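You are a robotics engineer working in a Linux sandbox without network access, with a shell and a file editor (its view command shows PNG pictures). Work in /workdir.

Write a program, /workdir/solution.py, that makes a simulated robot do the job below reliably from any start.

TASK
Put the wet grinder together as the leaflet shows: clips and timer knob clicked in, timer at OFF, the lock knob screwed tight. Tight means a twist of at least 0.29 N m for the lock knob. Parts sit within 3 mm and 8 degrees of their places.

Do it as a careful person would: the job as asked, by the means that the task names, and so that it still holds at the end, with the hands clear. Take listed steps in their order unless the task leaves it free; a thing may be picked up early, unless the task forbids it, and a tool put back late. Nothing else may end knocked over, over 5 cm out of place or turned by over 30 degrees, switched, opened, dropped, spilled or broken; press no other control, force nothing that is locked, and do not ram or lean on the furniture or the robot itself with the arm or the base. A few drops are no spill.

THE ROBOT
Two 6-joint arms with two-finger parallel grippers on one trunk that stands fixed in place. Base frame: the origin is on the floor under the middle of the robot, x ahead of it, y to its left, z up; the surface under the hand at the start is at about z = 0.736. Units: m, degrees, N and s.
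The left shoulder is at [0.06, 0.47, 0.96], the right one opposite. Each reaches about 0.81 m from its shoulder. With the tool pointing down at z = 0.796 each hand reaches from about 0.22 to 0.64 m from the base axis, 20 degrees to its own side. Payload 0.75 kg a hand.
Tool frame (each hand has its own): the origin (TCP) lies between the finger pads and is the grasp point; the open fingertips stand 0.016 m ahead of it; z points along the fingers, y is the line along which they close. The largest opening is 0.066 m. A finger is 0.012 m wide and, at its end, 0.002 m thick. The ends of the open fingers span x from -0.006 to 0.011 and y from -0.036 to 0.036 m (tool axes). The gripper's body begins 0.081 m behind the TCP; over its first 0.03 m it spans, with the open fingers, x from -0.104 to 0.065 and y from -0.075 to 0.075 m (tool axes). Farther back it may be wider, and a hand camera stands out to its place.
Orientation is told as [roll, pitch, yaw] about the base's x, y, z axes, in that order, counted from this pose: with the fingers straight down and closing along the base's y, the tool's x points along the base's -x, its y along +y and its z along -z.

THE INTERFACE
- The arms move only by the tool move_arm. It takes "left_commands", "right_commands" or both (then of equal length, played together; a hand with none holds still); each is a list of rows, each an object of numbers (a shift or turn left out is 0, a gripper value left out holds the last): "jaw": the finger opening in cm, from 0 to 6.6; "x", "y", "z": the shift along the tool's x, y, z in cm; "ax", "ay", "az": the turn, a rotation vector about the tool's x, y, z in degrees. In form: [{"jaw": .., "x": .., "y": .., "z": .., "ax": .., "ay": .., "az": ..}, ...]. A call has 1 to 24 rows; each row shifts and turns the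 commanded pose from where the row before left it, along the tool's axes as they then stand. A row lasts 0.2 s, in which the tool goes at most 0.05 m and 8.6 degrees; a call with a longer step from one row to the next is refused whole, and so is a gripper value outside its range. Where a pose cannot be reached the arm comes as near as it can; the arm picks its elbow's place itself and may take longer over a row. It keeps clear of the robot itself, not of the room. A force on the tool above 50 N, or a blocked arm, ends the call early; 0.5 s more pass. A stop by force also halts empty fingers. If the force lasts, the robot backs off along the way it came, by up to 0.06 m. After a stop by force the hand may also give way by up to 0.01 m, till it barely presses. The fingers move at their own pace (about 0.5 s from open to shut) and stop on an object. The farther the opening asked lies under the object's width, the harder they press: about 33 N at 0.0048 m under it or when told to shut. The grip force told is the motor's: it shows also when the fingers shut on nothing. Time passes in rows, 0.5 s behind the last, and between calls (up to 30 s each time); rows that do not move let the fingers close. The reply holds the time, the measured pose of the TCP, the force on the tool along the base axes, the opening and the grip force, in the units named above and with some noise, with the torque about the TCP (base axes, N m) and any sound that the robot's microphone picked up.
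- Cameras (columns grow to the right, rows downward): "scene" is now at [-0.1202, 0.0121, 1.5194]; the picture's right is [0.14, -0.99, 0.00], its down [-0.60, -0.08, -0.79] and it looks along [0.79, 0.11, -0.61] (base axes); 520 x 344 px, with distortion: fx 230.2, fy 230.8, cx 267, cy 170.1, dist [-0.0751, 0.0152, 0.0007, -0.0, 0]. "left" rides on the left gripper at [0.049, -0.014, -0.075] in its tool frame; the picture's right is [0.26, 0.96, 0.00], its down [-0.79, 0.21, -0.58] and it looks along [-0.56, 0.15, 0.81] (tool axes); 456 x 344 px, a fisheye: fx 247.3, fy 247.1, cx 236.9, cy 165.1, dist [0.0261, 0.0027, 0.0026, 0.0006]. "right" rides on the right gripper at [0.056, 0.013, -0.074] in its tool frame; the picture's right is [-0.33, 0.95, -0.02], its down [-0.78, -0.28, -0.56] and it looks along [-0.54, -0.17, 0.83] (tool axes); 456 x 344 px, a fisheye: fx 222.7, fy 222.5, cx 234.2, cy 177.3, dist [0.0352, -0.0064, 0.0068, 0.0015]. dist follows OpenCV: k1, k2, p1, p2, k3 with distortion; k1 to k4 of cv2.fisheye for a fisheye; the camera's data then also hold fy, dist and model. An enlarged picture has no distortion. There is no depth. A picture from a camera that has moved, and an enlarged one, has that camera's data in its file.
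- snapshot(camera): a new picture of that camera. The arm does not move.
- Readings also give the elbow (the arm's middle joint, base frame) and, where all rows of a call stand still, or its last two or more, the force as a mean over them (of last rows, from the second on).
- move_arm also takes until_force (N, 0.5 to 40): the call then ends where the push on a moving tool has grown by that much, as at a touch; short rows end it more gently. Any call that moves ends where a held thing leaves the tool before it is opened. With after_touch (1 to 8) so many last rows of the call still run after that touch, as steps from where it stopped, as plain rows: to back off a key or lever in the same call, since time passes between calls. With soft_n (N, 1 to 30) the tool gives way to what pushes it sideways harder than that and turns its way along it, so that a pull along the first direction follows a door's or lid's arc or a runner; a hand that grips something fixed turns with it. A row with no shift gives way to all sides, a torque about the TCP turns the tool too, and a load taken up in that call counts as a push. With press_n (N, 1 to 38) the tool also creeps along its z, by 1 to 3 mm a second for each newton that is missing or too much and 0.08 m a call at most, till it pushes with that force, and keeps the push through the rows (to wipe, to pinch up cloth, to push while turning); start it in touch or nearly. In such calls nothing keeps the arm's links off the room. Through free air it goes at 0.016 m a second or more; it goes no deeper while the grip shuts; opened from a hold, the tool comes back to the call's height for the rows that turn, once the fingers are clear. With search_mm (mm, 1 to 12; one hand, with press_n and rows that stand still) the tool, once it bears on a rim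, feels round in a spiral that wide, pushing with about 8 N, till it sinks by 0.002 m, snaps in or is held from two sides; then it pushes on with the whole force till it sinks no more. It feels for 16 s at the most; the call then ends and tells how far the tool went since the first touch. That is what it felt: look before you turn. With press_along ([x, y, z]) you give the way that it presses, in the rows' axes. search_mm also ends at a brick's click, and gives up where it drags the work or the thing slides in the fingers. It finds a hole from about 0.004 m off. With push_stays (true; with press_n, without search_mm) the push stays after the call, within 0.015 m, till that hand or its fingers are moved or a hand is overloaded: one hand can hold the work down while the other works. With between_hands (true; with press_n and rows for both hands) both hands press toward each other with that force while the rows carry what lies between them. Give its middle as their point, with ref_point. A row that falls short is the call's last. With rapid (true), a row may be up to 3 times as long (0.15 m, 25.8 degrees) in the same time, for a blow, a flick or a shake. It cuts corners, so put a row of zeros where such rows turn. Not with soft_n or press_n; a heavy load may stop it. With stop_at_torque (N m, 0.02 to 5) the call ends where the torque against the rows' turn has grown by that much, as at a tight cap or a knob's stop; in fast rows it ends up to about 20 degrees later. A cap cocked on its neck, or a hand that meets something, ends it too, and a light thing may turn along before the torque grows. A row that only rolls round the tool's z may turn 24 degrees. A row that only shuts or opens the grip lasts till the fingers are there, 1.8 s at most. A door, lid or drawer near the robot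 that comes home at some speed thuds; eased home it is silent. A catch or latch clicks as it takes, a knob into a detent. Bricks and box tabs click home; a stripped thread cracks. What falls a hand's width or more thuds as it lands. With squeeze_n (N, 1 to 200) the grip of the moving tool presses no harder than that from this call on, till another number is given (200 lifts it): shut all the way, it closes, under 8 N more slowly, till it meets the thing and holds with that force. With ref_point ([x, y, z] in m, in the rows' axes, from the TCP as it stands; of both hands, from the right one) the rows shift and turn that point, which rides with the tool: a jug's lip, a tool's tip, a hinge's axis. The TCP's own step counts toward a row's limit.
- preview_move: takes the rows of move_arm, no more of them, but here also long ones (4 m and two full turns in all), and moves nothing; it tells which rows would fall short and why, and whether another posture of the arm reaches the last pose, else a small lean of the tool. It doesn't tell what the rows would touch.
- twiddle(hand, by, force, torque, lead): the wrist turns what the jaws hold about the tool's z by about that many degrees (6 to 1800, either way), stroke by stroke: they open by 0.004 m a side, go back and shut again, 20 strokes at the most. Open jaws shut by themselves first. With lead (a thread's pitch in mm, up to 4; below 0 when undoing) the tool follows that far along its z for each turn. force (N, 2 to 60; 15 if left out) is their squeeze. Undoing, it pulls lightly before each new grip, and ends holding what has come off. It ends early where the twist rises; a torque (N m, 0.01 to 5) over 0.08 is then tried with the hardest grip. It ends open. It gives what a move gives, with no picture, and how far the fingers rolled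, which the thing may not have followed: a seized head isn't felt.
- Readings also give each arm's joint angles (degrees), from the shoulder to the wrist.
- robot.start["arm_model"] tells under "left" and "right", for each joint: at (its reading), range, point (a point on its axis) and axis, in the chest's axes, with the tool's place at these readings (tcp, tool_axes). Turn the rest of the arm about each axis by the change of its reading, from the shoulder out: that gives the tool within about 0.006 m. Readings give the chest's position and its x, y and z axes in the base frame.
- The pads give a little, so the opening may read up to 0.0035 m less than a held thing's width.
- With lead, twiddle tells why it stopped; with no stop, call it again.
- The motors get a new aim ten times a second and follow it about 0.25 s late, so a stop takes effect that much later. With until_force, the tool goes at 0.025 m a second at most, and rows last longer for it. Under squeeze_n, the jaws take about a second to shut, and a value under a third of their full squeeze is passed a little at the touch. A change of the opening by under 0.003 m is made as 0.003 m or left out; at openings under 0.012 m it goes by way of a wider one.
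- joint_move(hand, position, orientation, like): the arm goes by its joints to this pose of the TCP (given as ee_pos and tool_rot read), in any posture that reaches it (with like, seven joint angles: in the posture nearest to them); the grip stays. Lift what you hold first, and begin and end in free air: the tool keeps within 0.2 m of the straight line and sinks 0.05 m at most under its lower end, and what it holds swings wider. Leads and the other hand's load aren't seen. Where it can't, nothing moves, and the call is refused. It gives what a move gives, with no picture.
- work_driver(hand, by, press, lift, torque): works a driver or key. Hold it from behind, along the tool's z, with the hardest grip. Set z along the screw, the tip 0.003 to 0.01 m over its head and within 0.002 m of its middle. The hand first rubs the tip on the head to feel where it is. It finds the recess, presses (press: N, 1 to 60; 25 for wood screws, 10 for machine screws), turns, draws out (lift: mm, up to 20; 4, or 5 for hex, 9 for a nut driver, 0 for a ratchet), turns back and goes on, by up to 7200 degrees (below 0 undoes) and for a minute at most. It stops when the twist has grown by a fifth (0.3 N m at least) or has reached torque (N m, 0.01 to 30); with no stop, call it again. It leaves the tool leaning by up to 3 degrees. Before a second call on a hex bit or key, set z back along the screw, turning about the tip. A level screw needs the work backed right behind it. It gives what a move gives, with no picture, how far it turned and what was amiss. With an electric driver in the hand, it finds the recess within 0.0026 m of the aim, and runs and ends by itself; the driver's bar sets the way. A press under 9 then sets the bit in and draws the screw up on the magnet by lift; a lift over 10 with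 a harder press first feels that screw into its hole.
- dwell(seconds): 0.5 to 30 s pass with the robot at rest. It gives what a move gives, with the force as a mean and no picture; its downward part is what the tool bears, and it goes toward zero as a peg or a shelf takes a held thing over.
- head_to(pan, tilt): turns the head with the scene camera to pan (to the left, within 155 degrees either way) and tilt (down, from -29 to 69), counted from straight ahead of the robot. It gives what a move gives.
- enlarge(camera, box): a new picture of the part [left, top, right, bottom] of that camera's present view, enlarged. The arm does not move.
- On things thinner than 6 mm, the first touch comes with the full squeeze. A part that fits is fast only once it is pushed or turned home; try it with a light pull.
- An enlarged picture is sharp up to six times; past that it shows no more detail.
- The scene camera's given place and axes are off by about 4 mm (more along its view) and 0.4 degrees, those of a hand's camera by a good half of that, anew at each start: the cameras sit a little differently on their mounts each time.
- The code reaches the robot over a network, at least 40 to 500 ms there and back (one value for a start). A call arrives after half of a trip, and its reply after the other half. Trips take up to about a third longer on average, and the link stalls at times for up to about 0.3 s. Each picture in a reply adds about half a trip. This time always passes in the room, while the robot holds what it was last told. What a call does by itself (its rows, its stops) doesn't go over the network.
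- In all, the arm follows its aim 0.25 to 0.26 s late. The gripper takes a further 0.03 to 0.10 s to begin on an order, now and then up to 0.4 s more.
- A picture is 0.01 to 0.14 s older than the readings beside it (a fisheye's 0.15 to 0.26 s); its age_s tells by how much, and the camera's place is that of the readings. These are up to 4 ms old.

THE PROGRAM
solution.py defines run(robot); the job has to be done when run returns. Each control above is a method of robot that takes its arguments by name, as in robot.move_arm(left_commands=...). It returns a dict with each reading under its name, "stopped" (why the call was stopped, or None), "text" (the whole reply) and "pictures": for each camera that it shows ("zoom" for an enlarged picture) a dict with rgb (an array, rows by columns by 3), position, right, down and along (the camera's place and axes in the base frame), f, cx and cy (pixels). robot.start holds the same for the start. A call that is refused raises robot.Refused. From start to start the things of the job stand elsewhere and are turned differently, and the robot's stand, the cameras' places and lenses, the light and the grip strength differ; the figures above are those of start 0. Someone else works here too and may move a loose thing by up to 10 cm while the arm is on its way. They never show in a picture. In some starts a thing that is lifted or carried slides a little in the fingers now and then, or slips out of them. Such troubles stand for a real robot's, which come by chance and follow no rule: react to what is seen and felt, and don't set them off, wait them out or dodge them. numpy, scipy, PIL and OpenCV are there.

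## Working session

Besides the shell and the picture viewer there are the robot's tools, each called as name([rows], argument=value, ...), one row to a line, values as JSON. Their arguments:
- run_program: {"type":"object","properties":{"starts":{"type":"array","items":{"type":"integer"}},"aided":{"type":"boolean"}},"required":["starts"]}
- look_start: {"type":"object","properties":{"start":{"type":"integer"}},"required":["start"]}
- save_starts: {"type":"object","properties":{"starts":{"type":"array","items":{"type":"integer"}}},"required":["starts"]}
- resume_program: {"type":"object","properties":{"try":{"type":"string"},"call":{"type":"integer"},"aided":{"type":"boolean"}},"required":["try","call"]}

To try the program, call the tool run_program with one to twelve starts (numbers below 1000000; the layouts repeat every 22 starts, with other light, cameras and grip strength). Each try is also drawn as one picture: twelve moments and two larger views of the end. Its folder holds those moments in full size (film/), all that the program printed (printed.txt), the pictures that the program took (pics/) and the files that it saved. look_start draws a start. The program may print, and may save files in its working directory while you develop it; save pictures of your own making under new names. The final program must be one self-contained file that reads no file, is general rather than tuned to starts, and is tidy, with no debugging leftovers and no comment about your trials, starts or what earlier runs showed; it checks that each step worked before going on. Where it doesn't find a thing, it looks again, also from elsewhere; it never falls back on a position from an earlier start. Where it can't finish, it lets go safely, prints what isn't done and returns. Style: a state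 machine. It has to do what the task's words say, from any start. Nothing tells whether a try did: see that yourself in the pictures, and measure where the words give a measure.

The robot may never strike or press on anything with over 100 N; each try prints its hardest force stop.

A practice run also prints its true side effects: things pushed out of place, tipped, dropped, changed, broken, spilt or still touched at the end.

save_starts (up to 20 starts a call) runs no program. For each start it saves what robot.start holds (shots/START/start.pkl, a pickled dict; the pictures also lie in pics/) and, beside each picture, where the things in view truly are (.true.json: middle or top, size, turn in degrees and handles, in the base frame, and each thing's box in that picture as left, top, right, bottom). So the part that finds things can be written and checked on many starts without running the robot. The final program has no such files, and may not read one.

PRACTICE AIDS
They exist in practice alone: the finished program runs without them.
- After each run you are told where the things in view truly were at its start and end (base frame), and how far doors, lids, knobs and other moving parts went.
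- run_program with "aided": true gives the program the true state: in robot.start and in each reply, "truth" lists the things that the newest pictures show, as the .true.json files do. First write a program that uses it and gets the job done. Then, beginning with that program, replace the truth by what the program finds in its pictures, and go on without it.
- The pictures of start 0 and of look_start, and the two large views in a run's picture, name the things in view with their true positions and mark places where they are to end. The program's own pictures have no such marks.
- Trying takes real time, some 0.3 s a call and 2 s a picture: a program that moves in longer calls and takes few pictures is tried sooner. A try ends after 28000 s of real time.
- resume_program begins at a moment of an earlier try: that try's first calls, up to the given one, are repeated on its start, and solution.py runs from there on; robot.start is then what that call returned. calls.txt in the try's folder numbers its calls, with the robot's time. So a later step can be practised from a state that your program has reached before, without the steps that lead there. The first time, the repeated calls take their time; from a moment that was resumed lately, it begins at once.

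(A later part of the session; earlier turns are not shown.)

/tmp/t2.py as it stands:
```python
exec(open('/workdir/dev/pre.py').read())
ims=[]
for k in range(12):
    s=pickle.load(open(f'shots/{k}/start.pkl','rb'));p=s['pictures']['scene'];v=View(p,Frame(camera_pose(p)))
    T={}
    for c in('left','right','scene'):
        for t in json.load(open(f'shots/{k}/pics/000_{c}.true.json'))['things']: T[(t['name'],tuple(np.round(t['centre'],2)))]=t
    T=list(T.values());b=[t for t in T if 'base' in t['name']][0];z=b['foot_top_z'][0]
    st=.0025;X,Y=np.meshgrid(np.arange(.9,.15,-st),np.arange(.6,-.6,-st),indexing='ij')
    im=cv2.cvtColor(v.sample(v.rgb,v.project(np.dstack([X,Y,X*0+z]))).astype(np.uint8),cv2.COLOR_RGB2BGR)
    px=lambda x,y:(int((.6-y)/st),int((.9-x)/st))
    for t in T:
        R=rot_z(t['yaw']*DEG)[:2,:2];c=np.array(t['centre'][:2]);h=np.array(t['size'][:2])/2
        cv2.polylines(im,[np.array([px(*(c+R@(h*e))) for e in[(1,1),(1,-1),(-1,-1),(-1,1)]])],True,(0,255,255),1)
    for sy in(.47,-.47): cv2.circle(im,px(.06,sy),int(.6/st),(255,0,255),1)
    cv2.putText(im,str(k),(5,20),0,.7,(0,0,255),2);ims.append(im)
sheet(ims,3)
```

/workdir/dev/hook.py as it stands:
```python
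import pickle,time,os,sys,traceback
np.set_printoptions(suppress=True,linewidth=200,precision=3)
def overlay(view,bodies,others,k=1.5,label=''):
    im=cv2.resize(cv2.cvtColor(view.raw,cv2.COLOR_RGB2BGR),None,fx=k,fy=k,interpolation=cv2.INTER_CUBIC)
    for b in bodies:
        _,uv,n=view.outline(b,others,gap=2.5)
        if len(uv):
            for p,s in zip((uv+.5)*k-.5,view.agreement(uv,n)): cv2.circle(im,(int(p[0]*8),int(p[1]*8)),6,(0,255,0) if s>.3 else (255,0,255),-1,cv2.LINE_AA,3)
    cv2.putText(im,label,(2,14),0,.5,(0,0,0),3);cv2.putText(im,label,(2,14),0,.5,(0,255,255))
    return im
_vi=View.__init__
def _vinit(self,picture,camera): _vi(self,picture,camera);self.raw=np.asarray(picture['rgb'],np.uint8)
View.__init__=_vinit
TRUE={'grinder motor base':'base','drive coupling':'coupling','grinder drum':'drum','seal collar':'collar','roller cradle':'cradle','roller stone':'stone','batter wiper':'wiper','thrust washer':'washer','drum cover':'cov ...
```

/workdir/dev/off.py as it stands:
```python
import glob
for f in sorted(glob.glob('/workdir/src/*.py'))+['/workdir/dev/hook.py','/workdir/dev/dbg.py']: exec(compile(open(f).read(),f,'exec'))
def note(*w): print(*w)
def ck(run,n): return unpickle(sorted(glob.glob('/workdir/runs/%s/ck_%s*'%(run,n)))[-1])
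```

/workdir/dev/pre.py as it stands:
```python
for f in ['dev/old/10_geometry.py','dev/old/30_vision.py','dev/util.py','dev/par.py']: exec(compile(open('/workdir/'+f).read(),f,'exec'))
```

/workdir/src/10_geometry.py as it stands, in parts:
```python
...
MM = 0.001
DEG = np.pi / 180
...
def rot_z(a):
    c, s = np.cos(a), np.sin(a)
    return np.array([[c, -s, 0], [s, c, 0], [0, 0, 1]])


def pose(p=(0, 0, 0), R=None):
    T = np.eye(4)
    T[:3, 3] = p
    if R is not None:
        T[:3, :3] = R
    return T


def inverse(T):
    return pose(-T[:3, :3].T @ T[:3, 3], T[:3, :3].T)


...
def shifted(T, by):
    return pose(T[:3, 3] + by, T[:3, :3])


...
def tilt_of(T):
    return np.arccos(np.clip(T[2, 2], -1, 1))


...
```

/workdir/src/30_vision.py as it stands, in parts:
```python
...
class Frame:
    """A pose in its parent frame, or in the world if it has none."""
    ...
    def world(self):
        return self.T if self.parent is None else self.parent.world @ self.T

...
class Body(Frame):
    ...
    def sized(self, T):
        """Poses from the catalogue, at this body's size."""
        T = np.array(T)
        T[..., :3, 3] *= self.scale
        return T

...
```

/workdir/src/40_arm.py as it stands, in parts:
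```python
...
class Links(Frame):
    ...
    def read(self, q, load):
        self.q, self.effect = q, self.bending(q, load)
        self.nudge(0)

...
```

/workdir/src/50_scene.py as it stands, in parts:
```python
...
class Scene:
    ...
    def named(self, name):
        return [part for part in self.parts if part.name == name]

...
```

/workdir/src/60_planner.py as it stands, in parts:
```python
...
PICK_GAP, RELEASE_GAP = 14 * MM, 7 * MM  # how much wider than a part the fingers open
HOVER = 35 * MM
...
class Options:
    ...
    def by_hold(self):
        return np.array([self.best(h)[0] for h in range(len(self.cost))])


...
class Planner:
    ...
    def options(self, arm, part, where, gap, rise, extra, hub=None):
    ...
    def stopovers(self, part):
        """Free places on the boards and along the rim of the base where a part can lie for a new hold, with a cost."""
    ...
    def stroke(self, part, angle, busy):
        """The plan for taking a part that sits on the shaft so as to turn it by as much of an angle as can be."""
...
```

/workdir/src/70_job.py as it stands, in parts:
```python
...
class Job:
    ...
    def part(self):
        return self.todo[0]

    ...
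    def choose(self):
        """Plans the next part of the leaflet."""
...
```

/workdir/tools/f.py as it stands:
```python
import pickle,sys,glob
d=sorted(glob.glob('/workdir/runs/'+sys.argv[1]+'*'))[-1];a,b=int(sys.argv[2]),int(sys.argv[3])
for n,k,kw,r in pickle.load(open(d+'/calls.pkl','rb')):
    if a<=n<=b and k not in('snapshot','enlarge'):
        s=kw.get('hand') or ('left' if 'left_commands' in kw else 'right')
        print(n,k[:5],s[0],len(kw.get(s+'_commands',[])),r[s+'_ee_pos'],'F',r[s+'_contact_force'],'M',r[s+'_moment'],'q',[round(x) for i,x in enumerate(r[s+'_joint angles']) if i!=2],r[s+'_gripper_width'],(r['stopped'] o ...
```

run_program(starts=[0,1,2,3,4,5,6,7,8,9,10,11], aided=true)

```text
start 0: the program ran to its end; ended at 86 s after 46 calls; force stops 0; side effects: none; picture: runs/038_start0/film.png
truly, at the start (base frame, m): grinder motor base middle [0.596, 0.03, 0.845], turned -89.0 degrees; drive coupling middle [0.418, -0.153, 0.751], turned 49.0 degrees; grinder drum middle [0.5, 0.331, 0.791], turned 11.0 degrees; seal collar middle [0.384, -0.247, 0.75], turned -4.0 degrees; roller cradle middle [0.687, -0.236, 0.778], turned 76.0 degrees; roller stone middle [0.562, -0.151, 0.773], turned 152.0 degrees; batter wiper middle [0.704, -0.355, 0.767], turned 80.0 degrees; roller stone middle [0.557, -0.284, 0.773], turned 85.0 degrees; batter wiper middle [0.514, -0.353, 0.767], turned 113.0 degrees; thrust washer middle [0.4, -0.288, 0.75], turned -83.0 degrees; drum cover middle [0.767, 0.286, 0.759], turned -15.0 degrees; axle clip middle [0.439, -0.21, 0.75], turned 93.0 degrees; axle clip middle [0.478, -0.256, 0.75], turned -153.0 degrees; lock knob middle [0.419, -0.365, 0.76], turned -104.0 degrees;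 timer knob middle [0.45, -0.307, 0.758], turned 152.0 degrees; parts board middle [0.558, -0.279, 0.743], turned -93.0 degrees
truly, at the end (base frame, m): grinder motor base middle [0.427, 0.028, 0.845], turned -89.0 degrees; drive coupling middle [0.418, -0.153, 0.751], turned 49.0 degrees; grinder drum middle [0.5, 0.331, 0.791], turned 11.0 degrees; seal collar middle [0.384, -0.247, 0.75], turned -4.0 degrees; roller cradle middle [0.687, -0.236, 0.778], turned 76.0 degrees; roller stone middle [0.562, -0.151, 0.773], turned 152.0 degrees; batter wiper middle [0.704, -0.355, 0.767], turned 80.0 degrees; roller stone middle [0.557, -0.284, 0.773], turned 85.0 degrees; batter wiper middle [0.514, -0.353, 0.767], turned 113.0 degrees; thrust washer middle [0.4, -0.288, 0.75], turned -83.0 degrees; drum cover middle [0.767, 0.286, 0.759], turned -15.0 degrees; axle clip middle [0.439, -0.21, 0.75], turned 92.0 degrees; axle clip middle [0.478, -0.256, 0.75], turned -152.0 degrees; lock knob middle [0.419, -0.365, 0.76], turned -104.0 degrees; timer knob middle [0.45, -0.307, 0.758], turned 152.0 degrees; parts board middle [0.608, 0.317, 0.741], turned -94.0 degrees
left: ['coupling']

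start 1: the program ran to its end; ended at 138 s after 113 calls; force stops 15, the hardest at 50 N; side effects: none; picture: runs/038_start1/film.png
truly, at the start (base frame, m): grinder motor base middle [0.552, 0.001, 0.847], turned 101.0 degrees; drive coupling middle [0.389, -0.302, 0.754], turned -85.0 degrees; grinder drum middle [0.405, 0.322, 0.793], turned 167.0 degrees; seal collar middle [0.489, -0.312, 0.753], turned 4.0 degrees; roller cradle middle [0.688, -0.251, 0.78], turned -126.0 degrees; roller stone middle [0.552, -0.254, 0.776], turned -76.0 degrees; batter wiper middle [0.709, -0.368, 0.769], turned 136.0 degrees; roller stone middle [0.573, -0.351, 0.775], turned 104.0 degrees; batter wiper middle [0.587, -0.411, 0.769], turned 87.0 degrees; thrust washer middle [0.439, -0.411, 0.752], turned 4.0 degrees; drum cover middle [0.682, 0.271, 0.761], turned 150.0 degrees; axle clip middle [0.443, -0.353, 0.753], turned -46.0 degrees; axle clip middle [0.545, -0.443, 0.753], turned 51.0 degrees; lock knob middle [0.438, -0.49, 0.762], turned 125.0 degrees; timer knob middle [0.508, -0.374, 0.76], turned 121.0 degrees; parts board middle [0.572, -0.347, 0.745], turned -76.0 degrees
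truly, at the end (base frame, m): grinder motor base middle [0.521, -0.005, 0.847], turned 100.0 degrees; drive coupling middle [0.389, -0.302, 0.754], turned -85.0 degrees; grinder drum middle [0.405, 0.322, 0.793], turned 167.0 degrees; seal collar middle [0.489, -0.312, 0.753], turned 4.0 degrees; roller cradle middle [0.688, -0.251, 0.78], turned -126.0 degrees; roller stone middle [0.552, -0.254, 0.776], turned -76.0 degrees; batter wiper middle [0.709, -0.368, 0.769], turned 136.0 degrees; roller stone middle [0.573, -0.351, 0.775], turned 104.0 degrees; batter wiper middle [0.587, -0.411, 0.769], turned 87.0 degrees; thrust washer middle [0.439, -0.411, 0.752], turned 4.0 degrees; drum cover middle [0.682, 0.271, 0.761], turned 150.0 degrees; axle clip middle [0.443, -0.353, 0.753], turned -46.0 degrees; axle clip middle [0.545, -0.443, 0.753], turned 51.0 degrees; lock knob middle [0.438, -0.49, 0.762], turned 125.0 degrees; timer knob middle [0.508, -0.374, 0.76], turned 121.0 degrees; parts board middle [0.572, -0.347, 0.745], turned -76.0 degrees
left: ['coupling']

start 2: the program ran to its end; ended at 90 s after 56 calls; force stops 0; side effects: none; picture: runs/038_start2/film.png
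truly, at the start (base frame, m): grinder motor base middle [0.48, 0.014, 0.843], turned -76.0 degrees; drive coupling middle [0.381, -0.2, 0.754], turned 27.0 degrees; grinder drum middle [0.37, 0.306, 0.792], turned -174.0 degrees; seal collar middle [0.484, -0.307, 0.753], turned 82.0 degrees; roller cradle middle [0.668, -0.265, 0.779], turned 63.0 degrees; roller stone middle [0.556, -0.18, 0.775], turned 118.0 degrees; batter wiper middle [0.662, -0.382, 0.768], turned -79.0 degrees; roller stone middle [0.556, -0.313, 0.775], turned -90.0 degrees; batter wiper middle [0.536, -0.388, 0.768], turned 55.0 degrees; pressure sleeve middle [0.497, 0.421, 0.758], turned -69.0 degrees; thrust washer middle [0.409, -0.269, 0.752], turned 30.0 degrees; drum cover middle [0.641, 0.303, 0.761], turned -139.0 degrees; axle clip middle [0.449, -0.212, 0.759], turned 47.0 degrees; axle clip middle [0.505, -0.254, 0.753], turned 51.0 degrees; lock knob middle [0.424, -0.411, 0.761], turned -63.0 degrees; timer knob middle [0.459, -0.361, 0.76], turned 51.0 degrees
truly, at the end (base frame, m): grinder motor base middle [0.411, -0.009, 0.843], turned -76.0 degrees; drive coupling middle [0.381, -0.2, 0.754], turned 27.0 degrees; grinder drum middle [0.37, 0.306, 0.792], turned -174.0 degrees; seal collar middle [0.484, -0.307, 0.753], turned 82.0 degrees; roller cradle middle [0.668, -0.265, 0.779], turned 63.0 degrees; roller stone middle [0.556, -0.18, 0.775], turned 118.0 degrees; batter wiper middle [0.662, -0.382, 0.768], turned -79.0 degrees; roller stone middle [0.556, -0.313, 0.775], turned -90.0 degrees; batter wiper middle [0.536, -0.388, 0.768], turned 55.0 degrees; pressure sleeve middle [0.497, 0.421, 0.758], turned -69.0 degrees; thrust washer middle [0.409,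 -0.269, 0.752], turned 30.0 degrees; drum cover middle [0.641, 0.303, 0.761], turned -139.0 degrees; axle clip middle [0.449, -0.212, 0.759], turned 47.0 degrees; axle clip middle [0.505, -0.254, 0.753], turned 51.0 degrees; lock knob middle [0.424, -0.411, 0.761], turned -63.0 degrees; timer knob middle [0.459, -0.361, 0.76], turned 51.0 degrees
left: ['coupling']

start 3: the program ran to its end; ended at 153 s after 87 calls; force stops 10, the hardest at 50 N; side effects: none; picture: runs/038_start3/film.png
truly, at the start (base frame, m): grinder motor base middle [0.494, 0.064, 0.842], turned -95.0 degrees; drive coupling middle [0.353, -0.15, 0.751], turned -120.0 degrees; grinder drum middle [0.415, 0.338, 0.788], turned 175.0 degrees; seal collar middle [0.431, -0.219, 0.75], turned 115.0 degrees; roller cradle middle [0.615, -0.176, 0.777], turned -112.0 degrees; roller stone middle [0.502, -0.141, 0.773], turned 90.0 degrees; batter wiper middle [0.636, -0.309, 0.766], turned -58.0 degrees; roller stone middle [0.506, -0.248, 0.773], turned 94.0 degrees; batter wiper middle [0.534, -0.322, 0.766], turned 124.0 degrees; pressure sleeve middle [0.606, 0.347, 0.754], turned -131.0 degrees; thrust washer middle [0.348, -0.293, 0.75], turned -64.0 degrees; drum cover middle [0.731, 0.309, 0.757], turned -74.0 degrees; axle clip middle [0.415, -0.151, 0.757], turned 103.0 degrees; axle clip middle [0.354, -0.235, 0.75], turned -158.0 degrees; lock knob middle [0.372, -0.386, 0.759], turned 3.0 degrees; timer knob middle [0.415, -0.281, 0.757], turned -51.0 degrees
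truly, at the end (base frame, m): grinder motor base middle [0.468, 0.066, 0.842], turned -94.0 degrees; drive coupling middle [0.353, -0.15, 0.751], turned -120.0 degrees; grinder drum middle [0.415, 0.338, 0.788], turned 175.0 degrees; seal collar middle [0.431, -0.219, 0.75], turned 115.0 degrees; roller cradle middle [0.615, -0.176, 0.777], turned -112.0 degrees; roller stone middle [0.502, -0.141, 0.773], turned 90.0 degrees; batter wiper middle [0.636, -0.309, 0.766], turned -58.0 degrees; roller stone middle [0.506, -0.248, 0.773], turned 94.0 degrees; batter wiper middle [0.534, -0.322, 0.766], turned 124.0 degrees; pressure sleeve middle [0.606, 0.347, 0.754], turned -131.0 degrees; thrust washer middle [0.348, -0.293, 0.75], turned -64.0 degrees; drum cover middle [0.731, 0.309, 0.757], turned -74.0 degrees; axle clip middle [0.415, -0.151, 0.757], turned 103.0 degrees; axle clip middle [0.354, -0.235, 0.75], turned -158.0 degrees; lock knob middle [0.372, -0.386, 0.759], turned 3.0 degrees; timer knob middle [0.415, -0.281, 0.757], turned -51.0 degrees
left: ['coupling']

start 4: the program ran to its end; ended at 75 s after 45 calls; force stops 0; side effects: none; picture: runs/038_start4/film.png
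truly, at the start (base frame, m): grinder motor base middle [0.493, 0.037, 0.844], turned -83.0 degrees; drive coupling middle [0.333, -0.192, 0.75], turned 93.0 degrees; grinder drum middle [0.396, 0.334, 0.788], turned 142.0 degrees; seal collar middle [0.449, -0.215, 0.75], turned 175.0 degrees; roller cradle middle [0.636, -0.195, 0.777], turned -54.0 degrees; roller stone middle [0.51, -0.176, 0.773], turned -80.0 degrees; batter wiper middle [0.627, -0.323, 0.766], turned 101.0 degrees; roller stone middle [0.525, -0.279, 0.772], turned 100.0 degrees; batter wiper middle [0.544, -0.372, 0.766], turned 122.0 degrees; thrust washer middle [0.378, -0.326, 0.749], turned -137.0 degrees; drum cover middle [0.696, 0.332, 0.756], turned 132.0 degrees; axle clip middle [0.425, -0.17, 0.756], turned -25.0 degrees; axle clip middle [0.356, -0.256, 0.75], turned -77.0 degrees; lock knob middle [0.405, -0.382, 0.759], turned -122.0 degrees; timer knob middle [0.442, -0.337, 0.757], turned 168.0 degrees; parts board middle [0.525, -0.274, 0.741], turned -80.0 degrees
truly, at the end (base frame, m): grinder motor base middle [0.409, 0.014, 0.844], turned -82.0 degrees; drive coupling middle [0.333, -0.192, 0.75], turned 93.0 degrees; grinder drum middle [0.396, 0.334, 0.788], turned 142.0 degrees; seal collar middle [0.449, -0.215, 0.75], turned 175.0 degrees; roller cradle middle [0.636, -0.195, 0.777], turned -54.0 degrees; roller stone middle [0.51, -0.176, 0.773], turned -80.0 degrees; batter wiper middle [0.627, -0.323, 0.766], turned 101.0 degrees; roller stone middle [0.525, -0.279, 0.772], turned 100.0 degrees; batter wiper middle [0.544, -0.372, 0.766], turned 122.0 degrees; thrust washer middle [0.378, -0.326, 0.749], turned -137.0 degrees; drum cover middle [0.696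, 0.332, 0.756], turned 132.0 degrees; axle clip middle [0.425, -0.17, 0.756], turned -25.0 degrees; axle clip middle [0.356, -0.256, 0.75], turned -77.0 degrees; lock knob middle [0.405, -0.382, 0.759], turned -122.0 degrees; timer knob middle [0.442, -0.337, 0.757], turned 168.0 degrees; parts board middle [0.512, 0.323, 0.739], turned -89.0 degrees
left: ['coupling']

start 5: the program ran to its end; ended at 99 s after 58 calls; force stops 0; side effects: none; picture: runs/038_start5/film.png
truly, at the start (base frame, m): grinder motor base middle [0.476, 0.059, 0.849], turned -82.0 degrees; drive coupling middle [0.325, -0.155, 0.761], turned 99.0 degrees; grinder drum middle [0.365, 0.288, 0.797], turned 142.0 degrees; seal collar middle [0.382, -0.225, 0.76], turned 6.0 degrees; roller cradle middle [0.589, -0.176, 0.786], turned 85.0 degrees; roller stone middle [0.485, -0.153, 0.782], turned 97.0 degrees; batter wiper middle [0.631, -0.323, 0.776], turned -105.0 degrees; roller stone middle [0.501, -0.276, 0.782], turned 109.0 degrees; batter wiper middle [0.477, -0.361, 0.776], turned 105.0 degrees; thrust washer middle [0.352, -0.321, 0.759], turned 130.0 degrees; drum cover middle [0.645, 0.331, 0.767], turned 97.0 degrees; axle clip middle [0.419, -0.195, 0.76], turned 138.0 degrees; axle clip middle [0.383, -0.145, 0.76], turned 11.0 degrees; lock knob middle [0.375, -0.377, 0.769], turned -115.0 degrees; timer knob middle [0.407, -0.316, 0.767], turned 57.0 degrees; parts board middle [0.497, -0.252, 0.752], turned -83.0 degrees
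truly, at the end (base frame, m): grinder motor base middle [0.369, 0.018, 0.849], turned -83.0 degrees; drive coupling middle [0.325, -0.155, 0.761], turned 99.0 degrees; grinder drum middle [0.365, 0.288, 0.797], turned 142.0 degrees; seal collar middle [0.382, -0.225, 0.76], turned 6.0 degrees; roller cradle middle [0.589, -0.176, 0.786], turned 85.0 degrees; roller stone middle [0.485, -0.153, 0.782], turned 97.0 degrees; batter wiper middle [0.631, -0.323, 0.776], turned -105.0 degrees; roller stone middle [0.501, -0.276, 0.782], turned 109.0 degrees; batter wiper middle [0.477, -0.361, 0.776], turned 105.0 degrees; thrust washer middle [0.352, -0.321, 0.759], turned 130.0 degrees; drum cover middle [0.645, 0.331, 0.767], turned 97.0 degrees; axle clip middle [0.419, -0.195, 0.76], turned 138.0 degrees; axle clip middle [0.383, -0.145, 0.76], turned 11.0 degrees; lock knob middle [0.375, -0.377, 0.769], turned -115.0 degrees; timer knob middle [0.407, -0.316, 0.767], turned 57.0 degrees; parts board middle [0.457, 0.318, 0.749], turned -83.0 degrees
left: ['coupling']

start 6: the program ran to its end; ended at 80 s after 45 calls; force stops 0; side effects: none; picture: runs/038_start6/film.png
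truly, at the start (base frame, m): grinder motor base middle [0.469, 0.034, 0.851], turned -97.0 degrees; drive coupling middle [0.359, -0.156, 0.76], turned -79.0 degrees; grinder drum middle [0.37, 0.333, 0.797], turned -3.0 degrees; seal collar middle [0.354, -0.204, 0.759], turned -84.0 degrees; roller cradle middle [0.626, -0.222, 0.786], turned 87.0 degrees; roller stone middle [0.517, -0.18, 0.781], turned 85.0 degrees; batter wiper middle [0.591, -0.354, 0.775], turned -31.0 degrees; roller stone middle [0.512, -0.263, 0.782], turned 73.0 degrees; batter wiper middle [0.514, -0.352, 0.775], turned -151.0 degrees; pressure sleeve middle [0.52, 0.407, 0.763], turned -145.0 degrees; thrust washer middle [0.353, -0.278, 0.759], turned -29.0 degrees; drum cover middle [0.617, 0.299, 0.765], turned 138.0 degrees; axle clip middle [0.437, -0.161, 0.759], turned -45.0 degrees; axle clip middle [0.442, -0.289, 0.759], turned -41.0 degrees; lock knob middle [0.344, -0.393, 0.768], turned -172.0 degrees; timer knob middle [0.414, -0.326, 0.766], turned -5.0 degrees
truly, at the end (base frame, m): grinder motor base middle [0.406, 0.019, 0.851], turned -99.0 degrees; drive coupling middle [0.359, -0.156, 0.76], turned -79.0 degrees; grinder drum middle [0.37, 0.333, 0.797], turned -3.0 degrees; seal collar middle [0.354, -0.204, 0.759], turned -84.0 degrees; roller cradle middle [0.626, -0.222, 0.786], turned 87.0 degrees; roller stone middle [0.517, -0.18, 0.781], turned 85.0 degrees; batter wiper middle [0.591, -0.354, 0.775], turned -31.0 degrees; roller stone middle [0.512, -0.263, 0.782], turned 73.0 degrees; batter wiper middle [0.514, -0.352, 0.775], turned -151.0 degrees; thrust washer middle [0.353, -0.278, 0.759], turned -29.0 degrees; drum cover middle [0.617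, 0.299, 0.765], turned 138.0 degrees; axle clip middle [0.437, -0.161, 0.759], turned -45.0 degrees; axle clip middle [0.442, -0.289, 0.759], turned -41.0 degrees; lock knob middle [0.344, -0.393, 0.768], turned -172.0 degrees; timer knob middle [0.414, -0.326, 0.766], turned -5.0 degrees; parts board middle [0.51, 0.322, 0.748], turned -90.0 degrees
left: ['coupling']

start 7: the program ran to its end; ended at 77 s after 49 calls; force stops 0; side effects: none; picture: runs/038_start7/film.png
truly, at the start (base frame, m): grinder motor base middle [0.574, 0.039, 0.842], turned 86.0 degrees; drive coupling middle [0.418, -0.191, 0.752], turned 61.0 degrees; grinder drum middle [0.397, 0.275, 0.79], turned 10.0 degrees; seal collar middle [0.416, -0.269, 0.751], turned 128.0 degrees; roller cradle middle [0.681, -0.268, 0.777], turned -81.0 degrees; roller stone middle [0.569, -0.224, 0.774], turned 89.0 degrees; batter wiper middle [0.676, -0.412, 0.767], turned 173.0 degrees; roller stone middle [0.555, -0.31, 0.773], turned 82.0 degrees; batter wiper middle [0.481, -0.332, 0.767], turned 49.0 degrees; pressure sleeve middle [0.529, 0.416, 0.756], turned -174.0 degrees; thrust washer middle [0.389, -0.3, 0.751], turned -71.0 degrees; drum cover middle [0.629, 0.339, 0.759], turned -143.0 degrees; axle clip middle [0.485, -0.211, 0.758], turned 34.0 degrees; axle clip middle [0.454, -0.224, 0.751], turned 52.0 degrees; lock knob middle [0.401, -0.381, 0.76], turned 76.0 degrees; timer knob middle [0.447, -0.352, 0.758], turned -13.0 degrees
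truly, at the end (base frame, m): grinder motor base middle [0.464, -0.002, 0.842], turned 87.0 degrees; drive coupling middle [0.418, -0.191, 0.752], turned 61.0 degrees; grinder drum middle [0.397, 0.275, 0.79], turned 10.0 degrees; seal collar middle [0.416, -0.269, 0.751], turned 128.0 degrees; roller cradle middle [0.681, -0.268, 0.777], turned -81.0 degrees; roller stone middle [0.569, -0.224, 0.774], turned 89.0 degrees; batter wiper middle [0.676, -0.412, 0.767], turned 173.0 degrees; roller stone middle [0.555, -0.31, 0.773], turned 82.0 degrees; batter wiper middle [0.481, -0.332, 0.767], turned 49.0 degrees; pressure sleeve middle [0.529, 0.416, 0.756], turned -174.0 degrees; thrust washer middle [0.389, -0.3, 0.751], turned -71.0 degrees; drum cover middle [0.629, 0.339, 0.759], turned -143.0 degrees; axle clip middle [0.485, -0.211, 0.758], turned 34.0 degrees; axle clip middle [0.454, -0.224, 0.751], turned 52.0 degrees; lock knob middle [0.401, -0.381, 0.76], turned 76.0 degrees; timer knob middle [0.447, -0.352, 0.758], turned -13.0 degrees
left: ['coupling']

start 8: the program ran to its end; ended at 76 s after 44 calls; force stops 0; side effects: none; picture: runs/038_start8/film.png
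truly, at the start (base frame, m): grinder motor base middle [0.497, 0.112, 0.855], turned -98.0 degrees; drive coupling middle [0.358, -0.126, 0.761], turned 24.0 degrees; grinder drum middle [0.321, 0.399, 0.8], turned -99.0 degrees; seal collar middle [0.336, -0.192, 0.76], turned -81.0 degrees; roller cradle middle [0.645, -0.142, 0.788], turned -169.0 degrees; roller stone middle [0.516, -0.098, 0.783], turned 95.0 degrees; batter wiper middle [0.595, -0.259, 0.777], turned -146.0 degrees; roller stone middle [0.526, -0.195, 0.783], turned -85.0 degrees; batter wiper middle [0.518, -0.266, 0.777], turned -89.0 degrees; pressure sleeve middle [0.507, 0.493, 0.765], turned 1.0 degrees; thrust washer middle [0.346, -0.24, 0.76], turned 54.0 degrees; drum cover middle [0.624, 0.417, 0.768], turned 46.0 degrees; axle clip middle [0.441, -0.11, 0.767], turned 23.0 degrees; axle clip middle [0.435, -0.148, 0.76], turned 124.0 degrees; lock knob middle [0.372, -0.323, 0.77], turned -164.0 degrees; timer knob middle [0.42, -0.249, 0.768], turned 15.0 degrees
truly, at the end (base frame, m): grinder motor base middle [0.411, 0.094, 0.855], turned -98.0 degrees; drive coupling middle [0.358, -0.126, 0.761], turned 24.0 degrees; grinder drum middle [0.321, 0.399, 0.8], turned -99.0 degrees; seal collar middle [0.336, -0.192, 0.76], turned -81.0 degrees; roller cradle middle [0.645, -0.142, 0.788], turned -169.0 degrees; roller stone middle [0.516, -0.098, 0.783], turned 95.0 degrees; batter wiper middle [0.595, -0.259, 0.777], turned -146.0 degrees; roller stone middle [0.526, -0.195, 0.783], turned -85.0 degrees; batter wiper middle [0.518, -0.266, 0.777], turned -89.0 degrees; pressure sleeve middle [0.507, 0.493, 0.765], turned 1.0 degrees; thrust washer middle [0.346, -0.24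, 0.76], turned 54.0 degrees; drum cover middle [0.624, 0.417, 0.768], turned 46.0 degrees; axle clip middle [0.441, -0.11, 0.767], turned 23.0 degrees; axle clip middle [0.435, -0.148, 0.76], turned 124.0 degrees; lock knob middle [0.372, -0.323, 0.77], turned -164.0 degrees; timer knob middle [0.42, -0.249, 0.768], turned 15.0 degrees
left: ['coupling']

start 9: the program ran to its end; ended at 67 s after 43 calls; force stops 0; side effects: none; picture: runs/038_start9/film.png
truly, at the start (base frame, m): grinder motor base middle [0.464, -0.025, 0.851], turned -105.0 degrees; drive coupling middle [0.319, -0.24, 0.756], turned 156.0 degrees; grinder drum middle [0.374, 0.299, 0.795], turned -61.0 degrees; seal collar middle [0.306, -0.312, 0.755], turned 138.0 degrees; roller cradle middle [0.594, -0.287, 0.783], turned 132.0 degrees; roller stone middle [0.469, -0.258, 0.778], turned 94.0 degrees; batter wiper middle [0.614, -0.399, 0.772], turned 120.0 degrees; roller stone middle [0.475, -0.333, 0.779], turned 80.0 degrees; batter wiper middle [0.425, -0.375, 0.772], turned 2.0 degrees; thrust washer middle [0.301, -0.396, 0.755], turned -64.0 degrees; drum cover middle [0.64, 0.259, 0.763], turned -22.0 degrees; axle clip middle [0.368, -0.277, 0.762], turned 25.0 degrees; axle clip middle [0.404, -0.306, 0.762], turned 40.0 degrees; lock knob middle [0.331, -0.439, 0.765], turned 145.0 degrees; timer knob middle [0.365, -0.399, 0.763], turned -122.0 degrees; parts board middle [0.474, -0.347, 0.747], turned -86.0 degrees
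truly, at the end (base frame, m): grinder motor base middle [0.379, -0.025, 0.851], turned -106.0 degrees; drive coupling middle [0.319, -0.24, 0.756], turned 156.0 degrees; grinder drum middle [0.374, 0.299, 0.795], turned -61.0 degrees; seal collar middle [0.306, -0.312, 0.755], turned 138.0 degrees; roller cradle middle [0.594, -0.287, 0.783], turned 132.0 degrees; roller stone middle [0.469, -0.258, 0.778], turned 94.0 degrees; batter wiper middle [0.614, -0.399, 0.772], turned 120.0 degrees; roller stone middle [0.475, -0.333, 0.779], turned 80.0 degrees; batter wiper middle [0.425, -0.375, 0.772], turned 2.0 degrees; pressure sleeve middle [0.509, 0.346, 0.76], turned -59.0 degrees; thrust washer middle [0.301, -0.396, 0.755], turned -64.0 degrees; drum cover middle [0.64, 0.259, 0.763], turned -22.0 degrees; axle clip middle [0.368, -0.277, 0.762], turned 25.0 degrees; axle clip middle [0.404, -0.306, 0.762], turned 40.0 degrees; lock knob middle [0.331, -0.439, 0.765], turned 145.0 degrees; timer knob middle [0.365, -0.399, 0.763], turned -122.0 degrees
left: ['coupling']

start 10: the program ran to its end; ended at 92 s after 48 calls; force stops 0; side effects: none; picture: runs/038_start10/film.png
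truly, at the start (base frame, m): grinder motor base middle [0.532, -0.067, 0.852], turned -90.0 degrees; drive coupling middle [0.289, -0.261, 0.758], turned -79.0 degrees; grinder drum middle [0.417, 0.165, 0.796], turned -160.0 degrees; seal collar middle [0.399, -0.34, 0.757], turned -58.0 degrees; roller cradle middle [0.587, -0.307, 0.784], turned -89.0 degrees; roller stone middle [0.476, -0.287, 0.78], turned 92.0 degrees; batter wiper middle [0.575, -0.447, 0.773], turned -107.0 degrees; roller stone middle [0.48, -0.366, 0.78], turned 87.0 degrees; batter wiper middle [0.453, -0.462, 0.773], turned -15.0 degrees; pressure sleeve middle [0.542, 0.3, 0.761], turned -18.0 degrees; thrust washer middle [0.336, -0.428, 0.756], turned 48.0 degrees; drum cover middle [0.742, 0.2, 0.764], turned 23.0 degrees; axle clip middle [0.419, -0.266, 0.757], turned 96.0 degrees; axle clip middle [0.312, -0.387, 0.757], turned 136.0 degrees; lock knob middle [0.28, -0.474, 0.756], turned 120.0 degrees; timer knob middle [0.382, -0.433, 0.764], turned 40.0 degrees
truly, at the end (base frame, m): grinder motor base middle [0.358, -0.061, 0.852], turned -92.0 degrees; drive coupling middle [0.289, -0.261, 0.758], turned -79.0 degrees; grinder drum middle [0.417, 0.165, 0.796], turned -160.0 degrees; seal collar middle [0.399, -0.34, 0.757], turned -58.0 degrees; roller cradle middle [0.587, -0.307, 0.784], turned -89.0 degrees; roller stone middle [0.476, -0.287, 0.78], turned 92.0 degrees; batter wiper middle [0.575, -0.447, 0.773], turned -107.0 degrees; roller stone middle [0.48, -0.366, 0.78], turned 87.0 degrees; batter wiper middle [0.453, -0.462, 0.773], turned -15.0 degrees; pressure sleeve middle [0.542, 0.3, 0.761], turned -18.0 degrees; thrust washer middle [0.336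, -0.428, 0.756], turned 48.0 degrees; drum cover middle [0.742, 0.2, 0.764], turned 23.0 degrees; axle clip middle [0.419, -0.266, 0.757], turned 96.0 degrees; axle clip middle [0.312, -0.387, 0.757], turned 136.0 degrees; lock knob middle [0.28, -0.474, 0.756], turned 120.0 degrees; timer knob middle [0.382, -0.433, 0.764], turned 40.0 degrees
left: ['coupling']

start 11: the program ran to its end; ended at 80 s after 48 calls; force stops 0; side effects: none; picture: runs/038_start11/film.png
truly, at the start (base frame, m): grinder motor base middle [0.596, -0.011, 0.853], turned -83.0 degrees; drive coupling middle [0.359, -0.193, 0.76], turned 165.0 degrees; grinder drum middle [0.48, 0.319, 0.799], turned -44.0 degrees; seal collar middle [0.349, -0.269, 0.759], turned 68.0 degrees; roller cradle middle [0.651, -0.256, 0.786], turned -149.0 degrees; roller stone middle [0.52, -0.213, 0.782], turned 90.0 degrees; batter wiper middle [0.603, -0.367, 0.776], turned -175.0 degrees; roller stone middle [0.519, -0.306, 0.782], turned 90.0 degrees; batter wiper middle [0.516, -0.383, 0.776], turned -80.0 degrees; thrust washer middle [0.374, -0.339, 0.759], turned -29.0 degrees; drum cover middle [0.725, 0.28, 0.767], turned -136.0 degrees; axle clip middle [0.45, -0.187, 0.759], turned 94.0 degrees; axle clip middle [0.416, -0.228, 0.759], turned 102.0 degrees; lock knob middle [0.354, -0.398, 0.768], turned -10.0 degrees; timer knob middle [0.431, -0.374, 0.766], turned 67.0 degrees; parts board middle [0.518, -0.302, 0.752], turned -90.0 degrees
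truly, at the end (base frame, m): grinder motor base middle [0.446, 0.027, 0.853], turned -82.0 degrees; drive coupling middle [0.359, -0.193, 0.76], turned 165.0 degrees; grinder drum middle [0.48, 0.319, 0.799], turned -44.0 degrees; seal collar middle [0.349, -0.269, 0.759], turned 68.0 degrees; roller cradle middle [0.651, -0.256, 0.786], turned -149.0 degrees; roller stone middle [0.52, -0.213, 0.782], turned 90.0 degrees; batter wiper middle [0.603, -0.367, 0.776], turned -175.0 degrees; roller stone middle [0.519, -0.306, 0.782], turned 90.0 degrees; batter wiper middle [0.516, -0.383, 0.776], turned -80.0 degrees; thrust washer middle [0.374, -0.339, 0.759], turned -29.0 degrees; drum cover middle [0.725, 0.28, 0.767], turned -136.0 degrees; axle clip middle [0.45, -0.187, 0.759], turned 94.0 degrees; axle clip middle [0.416, -0.228, 0.759], turned 102.0 degrees; lock knob middle [0.354, -0.398, 0.768], turned -10.0 degrees; timer knob middle [0.431, -0.374, 0.766], turned 67.0 degrees; parts board middle [0.518, -0.302, 0.752], turned -90.0 degrees
left: ['coupling']
```

```bash
cd /workdir; for s in 0 1 2 3 4 5 6 7 8 9 10 11; do echo "#$s"; grep "pulled\|TROUB" runs/038_start$s/log.txt | cut -c1-90 | head -5; done; python tools/f.py 038_start3 36 50
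```

```text
#0
37 68s pulled [-0.17, -0.01, 0.0] [-0.052, 0.004, 0.0] 18.0
40 75s pulled [-0.12, -0.01, 0.0] [-0.057, -0.001, 0.0] 20.1
43 82s pulled [-0.065, -0.005, 0.0] [-0.06, -0.004, 0.0] 19.9
#1
40 56s pulled [-0.11, -0.0, 0.0] [-0.001, -0.001, 0.0] 30.2
44 60s pulled [-0.11, 0.005, 0.0] [-0.002, -0.0, 0.0] 30.2
48 65s pulled [-0.11, -0.0, 0.0] [-0.003, -0.0, -0.0] 30.2
52 69s pulled [-0.105, 0.005, 0.0] [-0.003, -0.0, -0.0] 30.2
56 74s pulled [-0.1, 0.005, 0.0] [-0.003, -0.001, -0.0] 30.2
#2
43 71s pulled [-0.07, -0.025, 0.0] [-0.054, -0.019, 0.0] 13.6
53 85s pulled [-0.02, -0.005, 0.0] [-0.017, -0.002, 0.0] 14.8
#3
41 78s pulled [-0.07, -0.03, 0.0] [-0.021, 0.002, 0.0] 30.2
45 85s pulled [-0.05, -0.03, 0.0] [-0.002, 0.0, 0.0] 30.4
49 91s pulled [-0.045, -0.03, 0.0] [0.0, 0.0, 0.0] 31.0
53 97s pulled [-0.045, -0.03, 0.0] [0.0, 0.0, -0.0] 31.0
57 103s pulled [-0.045, -0.03, 0.0] [0.0, 0.0, -0.0] 31.0
#4
39 66s pulled [-0.085, -0.025, 0.0] [-0.059, -0.018, -0.0] 10.5
42 71s pulled [-0.025, -0.005, 0.0] [-0.025, -0.004, 0.0] 10.7
#5
41 68s pulled [-0.1, -0.035, 0.0] [-0.037, -0.004, 0.0] 28.9
44 75s pulled [-0.065, -0.03, 0.0] [-0.037, -0.012, 0.0] 30.2
48 82s pulled [-0.025, -0.02, 0.0] [0.0, -0.0, -0.0] 33.8
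52 88s pulled [-0.025, -0.02, 0.0] [0.0, 0.0, 0.0] 33.8
55 94s pulled [-0.025, -0.02, 0.0] [-0.031, -0.027, 0.0] 27.4
#6
42 74s pulled [-0.07, -0.015, 0.0] [-0.064, -0.015, -0.0] 8.1
#7
43 66s pulled [-0.13, -0.05, 0.0] [-0.05, -0.018, 0.0] 17.0
46 73s pulled [-0.08, -0.03, 0.0] [-0.06, -0.023, 0.0] 14.4
#8
38 65s pulled [-0.085, -0.015, 0.0] [-0.053, -0.004, -0.0] 17.0
41 71s pulled [-0.035, -0.015, 0.0] [-0.033, -0.014, -0.0] 18.4
#9
37 55s pulled [-0.085, 0.01, 0.0] [-0.04, -0.005, 0.0] 26.7
40 61s pulled [-0.055, 0.01, 0.0] [-0.046, 0.004, 0.0] 30.7
#10
39 72s pulled [-0.175, 0.005, 0.0] [-0.06, 0.002, 0.0] 12.0
42 80s pulled [-0.115, 0.005, 0.0] [-0.06, 0.004, 0.0] 11.8
45 86s pulled [-0.055, -0.0, 0.0] [-0.055, -0.001, 0.0] 12.0
#11
39 64s pulled [-0.15, 0.04, 0.0] [-0.061, 0.019, 0.0] 9.2
42 71s pulled [-0.09, 0.02, 0.0] [-0.059, 0.013, 0.0] 8.6
45 76s pulled [-0.03, 0.005, 0.0] [-0.029, 0.005, 0.0] 9.2
36 move_ l 2 [0.5204, 0.0653, 0.843] F [4.3, -3.1, -6.4] M [0.19, 0.24, -0.16] q [36, 42, 76, 32, 34, -50] 0.0252 
37 move_ l 1 [0.5209, 0.0653, 0.8431] F [5.1, -3.5, -0.4] M [0.07, 0.27, -0.08] q [36, 42, 76, 32, 34, -49] 0.0109 
38 move_ l 16 [0.4996, 0.0675, 0.8424] F [-6.7, 2.6, -0.7] M [-0.13, -0.42, 0.2] q [38, 37, 85, 31, 26, -46] 0.0109 row 16 (left hand): the force on the tool passed its limit 
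39 joint l 0 [0.4996, 0.0675, 0.8424] F [3.4, -2.2, -0.7] M [-0.06, 0.54, -0.28] q [38, 37, 85, 31, 26, -46] 0.0109 
40 move_ l 2 [0.4997, 0.0675, 0.8424] F [2.6, -2.0, -0.6] M [-0.01, 0.41, -0.16] q [38, 37, 85, 31, 26, -46] 0.0109 
42 move_ l 17 [0.4975, 0.0678, 0.8422] F [-9.8, 5.1, -0.4] M [-0.26, -0.47, 0.21] q [39, 37, 86, 29, 24, -44] 0.0112 row 8 (left hand): the force on the tool passed its limit a
43 joint l 0 [0.4976, 0.0678, 0.8423] F [3.9, -2.7, -0.8] M [0.0, 0.63, -0.28] q [39, 37, 86, 29, 24, -44] 0.0112 
44 move_ l 2 [0.4976, 0.0678, 0.8422] F [4.4, -2.9, -0.3] M [-0.02, 0.45, -0.22] q [39, 37, 86, 29, 24, -44] 0.0112 
46 move_ l 16 [0.4973, 0.0681, 0.8421] F [-4.4, 1.1, -0.8] M [-0.12, -0.46, 0.11] q [39, 36, 87, 28, 23, -42] 0.0112 row 7 (left hand): the force on the tool passed its limit a
47 joint l 0 [0.4974, 0.068, 0.8421] F [3.2, -2.1, 0.3] M [-0.01, 0.62, -0.31] q [39, 37, 87, 28, 23, -42] 0.0112 
48 move_ l 2 [0.4974, 0.068, 0.8421] F [2.9, -2.6, -1.0] M [-0.03, 0.44, -0.21] q [39, 37, 87, 28, 23, -42] 0.0112 
50 move_ l 16 [0.4973, 0.0682, 0.8419] F [-3.3, 1.5, 0.7] M [-0.15, -0.4, 0.1] q [39, 36, 87, 27, 22, -41] 0.0112 row 6 (left hand): the force on the tool passed its limit a
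```

```bash
cd /workdir && cat dev/t2.py; cat > dev/sim.py <<'E'
# offline plan of the whole job: python dev/sim.py START.. ; parts are teleported
import sys
exec(open('/workdir/dev/off.py').read())
def note(*w): pass
def ready(s,run='038'):
    J=ck('%s_start%d'%(run,s),'*choose_coupling');S=J.scene
    if s in(1,3):
        S.base.T=shifted(S.base.T,np.array({1:(-.08,0,0),3:(-.045,-.03,0)}[s]))
    return J
def sim(J,until=None):
    S=J.scene;out=[];n=0
    while J.todo and J.part.name!=until:
        p=J.part;t=time.process_time();n+=1
        if n>60: break
        try: st=J.choose()
        except Trouble as e: st=None;out.append('\n  !!%s'%p.name)
        t=time.process_time()-t
        if st==J.find:
            p.found=True;p.seat=Frame(p.sized(p.kind.seats)[0],S.named(p.kind.on)[0]);out.append('?'+p.name)
        elif st==J.turn_cradle:
            try: pl=J.planner.stroke(S.cradle,J.spin,J.arm);out.append('turn%s%.0f'%(pl.arm.side[0],pl.spin/DEG));a=pl.spin
            except Trouble: out.append('!!turn');a=J.spin
            S.cradle.T=S.cradle.T@pose(R=rot_z(a));continue
        elif st:
            pl=J.plan;J.arm=pl.arm
            out.append('%s:%s%.1f/%.0f%s%s'%(p.name[:4],pl.arm.side[0],pl.cost,180-tilt_of(p.world@pl.grip)/DEG,'>' if pl.stopover is not None else '','(%.0fs)'%t if t>4 else ''))
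            if pl.stopover is not None: p.parent=S.table;p.T=inverse(S.table.world)@pl.stopover;continue
        p.parent,p.T=p.seat.parent,p.seat.T;J.todo.pop(0)
    return ' '.join(out)
if __name__=='__main__' and len(sys.argv)>1:
    for s in map(int,sys.argv[1:]):
        J=ready(s);print(s,'D',[round(np.linalg.norm((J.scene.base.at-a.root[:3,3])[:2]),3) for a in J.arms],sim(J),flush=True)
E
(OMP_NUM_THREADS=1 python dev/sim.py 0 1 2 3 4 5 > /tmp/a.txt 2>&1 &  OMP_NUM_THREADS=1 python dev/sim.py 6 7 8 9 10 11 > /tmp/b.txt 2>&1; wait); cat /tmp/a.txt /tmp/b.txt
```

```text
exec(open('dev/off.py').read())
def note(*w): print(*[round(x,1) if isinstance(x,float) else x for x in w],end=' ')
for r in ('025_start11','025_start9'):
    J=ck(r,'*choose_drum');P=J.planner;P.fouling={};print(J.scene.base.at)
    while J.todo:
        t=time.time();p=J.part
        if p.found:
            try:
                J.choose()
                if J.plan.stopover is not None:
                    print(J.plan.stopover[:3,3],end=' ');J.belief.put(p,None,J.plan.stopover,spread(1,1));J.choose()
                J.scene.cradle.T=J.scene.cradle.T@pose(R=rot_z(J.plan.spin))
            except Trouble as e: print(e,end='')
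            print('     t',round(time.time()-t,1))
            J.belief.put(p,p.seat.parent,p.seat.T,spread(1,1))
        J.todo.pop(0)
0 D [np.float64(0.587), np.float64(0.634)] coup:r1.2/35 drum:l1.1/22 coll:r1.1/25 ?cradle turnr-45 ston:r3.6/6 turnl-160 ston:r4.5/10 
  !!clip 
  !!clip turnr45 wipe:r0.2/15 turnl-105 wipe:r2.6/30 turnl85 ?sleeve wash:r1.0/25 lock:r2.8/30 cove:l3.1/45 time:r0.4/15
1 D [np.float64(0.604), np.float64(0.581)] coup:r1.4/35 drum:l3.9/23 coll:r0.5/15 crad:r0.6/30 ston:r0.6/0 turnr105 ston:r0.4/0 
  !!clip 
  !!clip wipe:r3.1/30 turnr60 wipe:r0.1/5 turnr15 ?sleeve wash:r0.3/15 lock:r2.9/30 cove:l2.0/45 
  !!timer knob
2 D [np.float64(0.601), np.float64(0.591)] coup:r1.4/35 drum:l2.6/35 coll:r0.7/15 ?cradle ston:r2.0/5 turnr105 ston:r0.7/0 
  !!clip turnr-135 clip:r0.6/8 wipe:r2.0/35 wipe:r0.5/15 turnr30 ?sleeve wash:r0.3/15 lock:r2.3/35 cove:l1.9/45 time:r0.6/15
3 D [np.float64(0.58), np.float64(0.637)] coup:r1.4/35 ?drum coll:r1.4/25 crad:r0.6/30 turnr-30 ston:r5.2/6 turnr-110 turnl-75 ston:r5.8/7 
  !!clip turnr15 clip:r5.1/36 turnr60 wipe:r1.7/35 wipe:r0.2/15 turnr-40 ?sleeve wash:r1.1/25 lock:r2.6/30 cove:l2.0/40 time:r0.2/10
4 D [np.float64(0.587), np.float64(0.609)] coup:r1.4/35 drum:l2.0/20 coll:r0.7/20 crad:r0.6/25 turnr-45 ston:r1.4/3 turnr135 turnr30 ston:r1.7/3 
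  !!clip 
  !!clip ?wiper turnr60 wipe:r0.2/15 ?sleeve wash:r0.7/20 lock:r3.2/30 cove:l2.1/45 time:r0.4/15
5 D [np.float64(0.561), np.float64(0.589)] coup:r1.5/35 drum:l0.6/18 coll:r0.5/15 crad:r0.3/20 ston:r0.9/0 turnr120 ston:r0.8/0 
  !!clip 
  !!clip wipe:r0.6/15 wipe:r1.7/35 turnr60 slee:l0.1/10 wash:r0.6/15 lock:r2.3/35 cove:l1.6/15 time:r0.4/15
6 D [np.float64(0.585), np.float64(0.608)] coup:r1.5/35 drum:l2.1/20 coll:r0.8/20 ?cradle ston:r1.8/3 turnl150 ston:r1.2/3 
  !!clip 
  !!clip ?wiper turnr45 wipe:r0.6/10 turnr-15 ?sleeve wash:r0.8/20 lock:r2.6/30 cove:l1.4/20 time:r0.3/10
7 D [np.float64(0.604), np.float64(0.607)] coup:r1.3/35 drum:l1.8/32 coll:r0.7/15 ?cradle ston:r2.1/3 ?stone 
  !!clip clip:r1.4/8 ?wiper wipe:r1.8/25 ?sleeve wash:r0.9/20 lock:r2.1/35 cove:l2.1/45 time:r0.4/15
8 D [np.float64(0.531), np.float64(0.671)] coup:l1.1/35 drum:l0.5/10 coll:r1.8/35 crad:r1.6/40 ston:r8.5/6> ston:l3.4/32 ston:r9.7/15> ston:l5.0/26 
  !!clip 
  !!clip turnl60 wipe:r1.3/20 turnl-165 wipe:r1.4/25 turnl-75 ?sleeve wash:r1.6/40 lock:r3.7/35 cove:l1.7/45 time:r0.3/10
9 D [np.float64(0.61), np.float64(0.554)] coup:r1.5/35 drum:l4.2/25 coll:r0.3/10 crad:r0.3/10 ston:r0.6/0 turnr90 ston:r0.8/0 clip:r0.2/12 clip:r0.5/20 wipe:r0.0/5 wipe:r1.1/15 turnr90 ?sleeve wash:r0.4/10 lock:r3.8/30 cove:l2.3/45 time:r0.2/10
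10 D [np.float64(0.621), np.float64(0.519)] coup:r1.6/35 drum:l6.2/32 coll:r0.1/5 ?cradle ston:r0.5/0 ston:r1.5/0 
  !!clip 
  !!clip wipe:r0.1/5 wipe:r0.4/5 slee:l0.5/25 wash:r0.0/0 lock:r3.8/30 cove:l5.7/50 time:r0.3/15
11 D [np.float64(0.598), np.float64(0.643)] coup:r1.5/35 drum:l1.5/25 coll:r1.2/35 crad:r0.9/30 turnr-45 ston:r6.5/9 turnr-105 turnl-75 ston:r6.4/9 
  !!clip 
  !!clip turnr-60 wipe:r0.5/20 turnl120 wipe:r1.2/15 turnr-15 ?sleeve wash:r1.2/30 lock:r2.7/30 cove:l1.9/40 time:r0.5/15
```

```bash
cd /workdir && cat > /tmp/t.py <<'E'
__name__='x'
exec(open('dev/sim.py').read())
for s in (5,11):
    J=ready(s);S=J.scene
    for p in S.parts: p.found=p.found or (p.name!='sleeve')
    sim(J,'clip');P=J.planner;part=J.part
    try: J.choose()
    except Trouble: pass
    own=np.array([h.cost for h in part.kind.holds]);lean=np.arange(-132,133,4)
    for arm in J.arms:
        o=P.options(arm,part,part.seat.world,RELEASE_GAP,part.entry+7*MM,0*own,S.base.at).by_hold()
        print(arm.side,'seat',{int(a):round(float(c),1) for a,c in zip(lean,o) if np.isfinite(c)})
        o=P.options(arm,part,part.world,PICK_GAP,HOVER,0*own).by_hold()
        print(arm.side,'take',{int(a):round(float(c),1) for a,c in zip(lean,o) if np.isfinite(c) and abs(a)<60})
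    st=P.stopovers(part);print(len(st),sum(w[2,3]>.8 for e,w in st))
    for arm in J.arms:
        best=np.full(len(own),np.inf)
        for e,w in st:
            if w[2,3]>.8: best=np.minimum(best,P.options(arm,part,w,PICK_GAP,HOVER,np.where(np.abs(lean)<50,0,np.inf)).by_hold())
        print(arm.side,'up',{int(a):round(float(c),1) for a,c in zip(lean,best) if np.isfinite(c)})
E
OMP_NUM_THREADS=1 python /tmp/t.py
```

```text
left seat {-36: 3.9, -32: 0.5, -28: 0.3, -24: 0.3, -20: 0.3, -16: 0.4, -12: 0.4, -8: 0.9, -4: 1.8, 0: 4.0, 4: 4.6, 8: 1.8, 12: 0.6, 16: 0.4, 20: 1.4, 24: 3.8, 32: 3.9, 36: 4.2, 40: 3.6}
left take {}
right seat {-36: 5.9, -32: 2.6, -28: 2.7, -24: 3.3, -12: 0.6, -8: 0.6, -4: 1.3, 0: 3.4, 4: 5.0, 8: 2.3, 12: 1.4, 16: 3.5}
right take {}
558 414
left up {}
right up {}
left seat {-36: 2.9, -32: 2.2, -28: 2.7, -12: 2.8, -8: 2.3, -4: 3.2, 0: 5.4, 4: 5.1, 8: 3.4, 12: 4.6}
left take {}
right seat {}
right take {}
558 468
left up {}
right up {}
```

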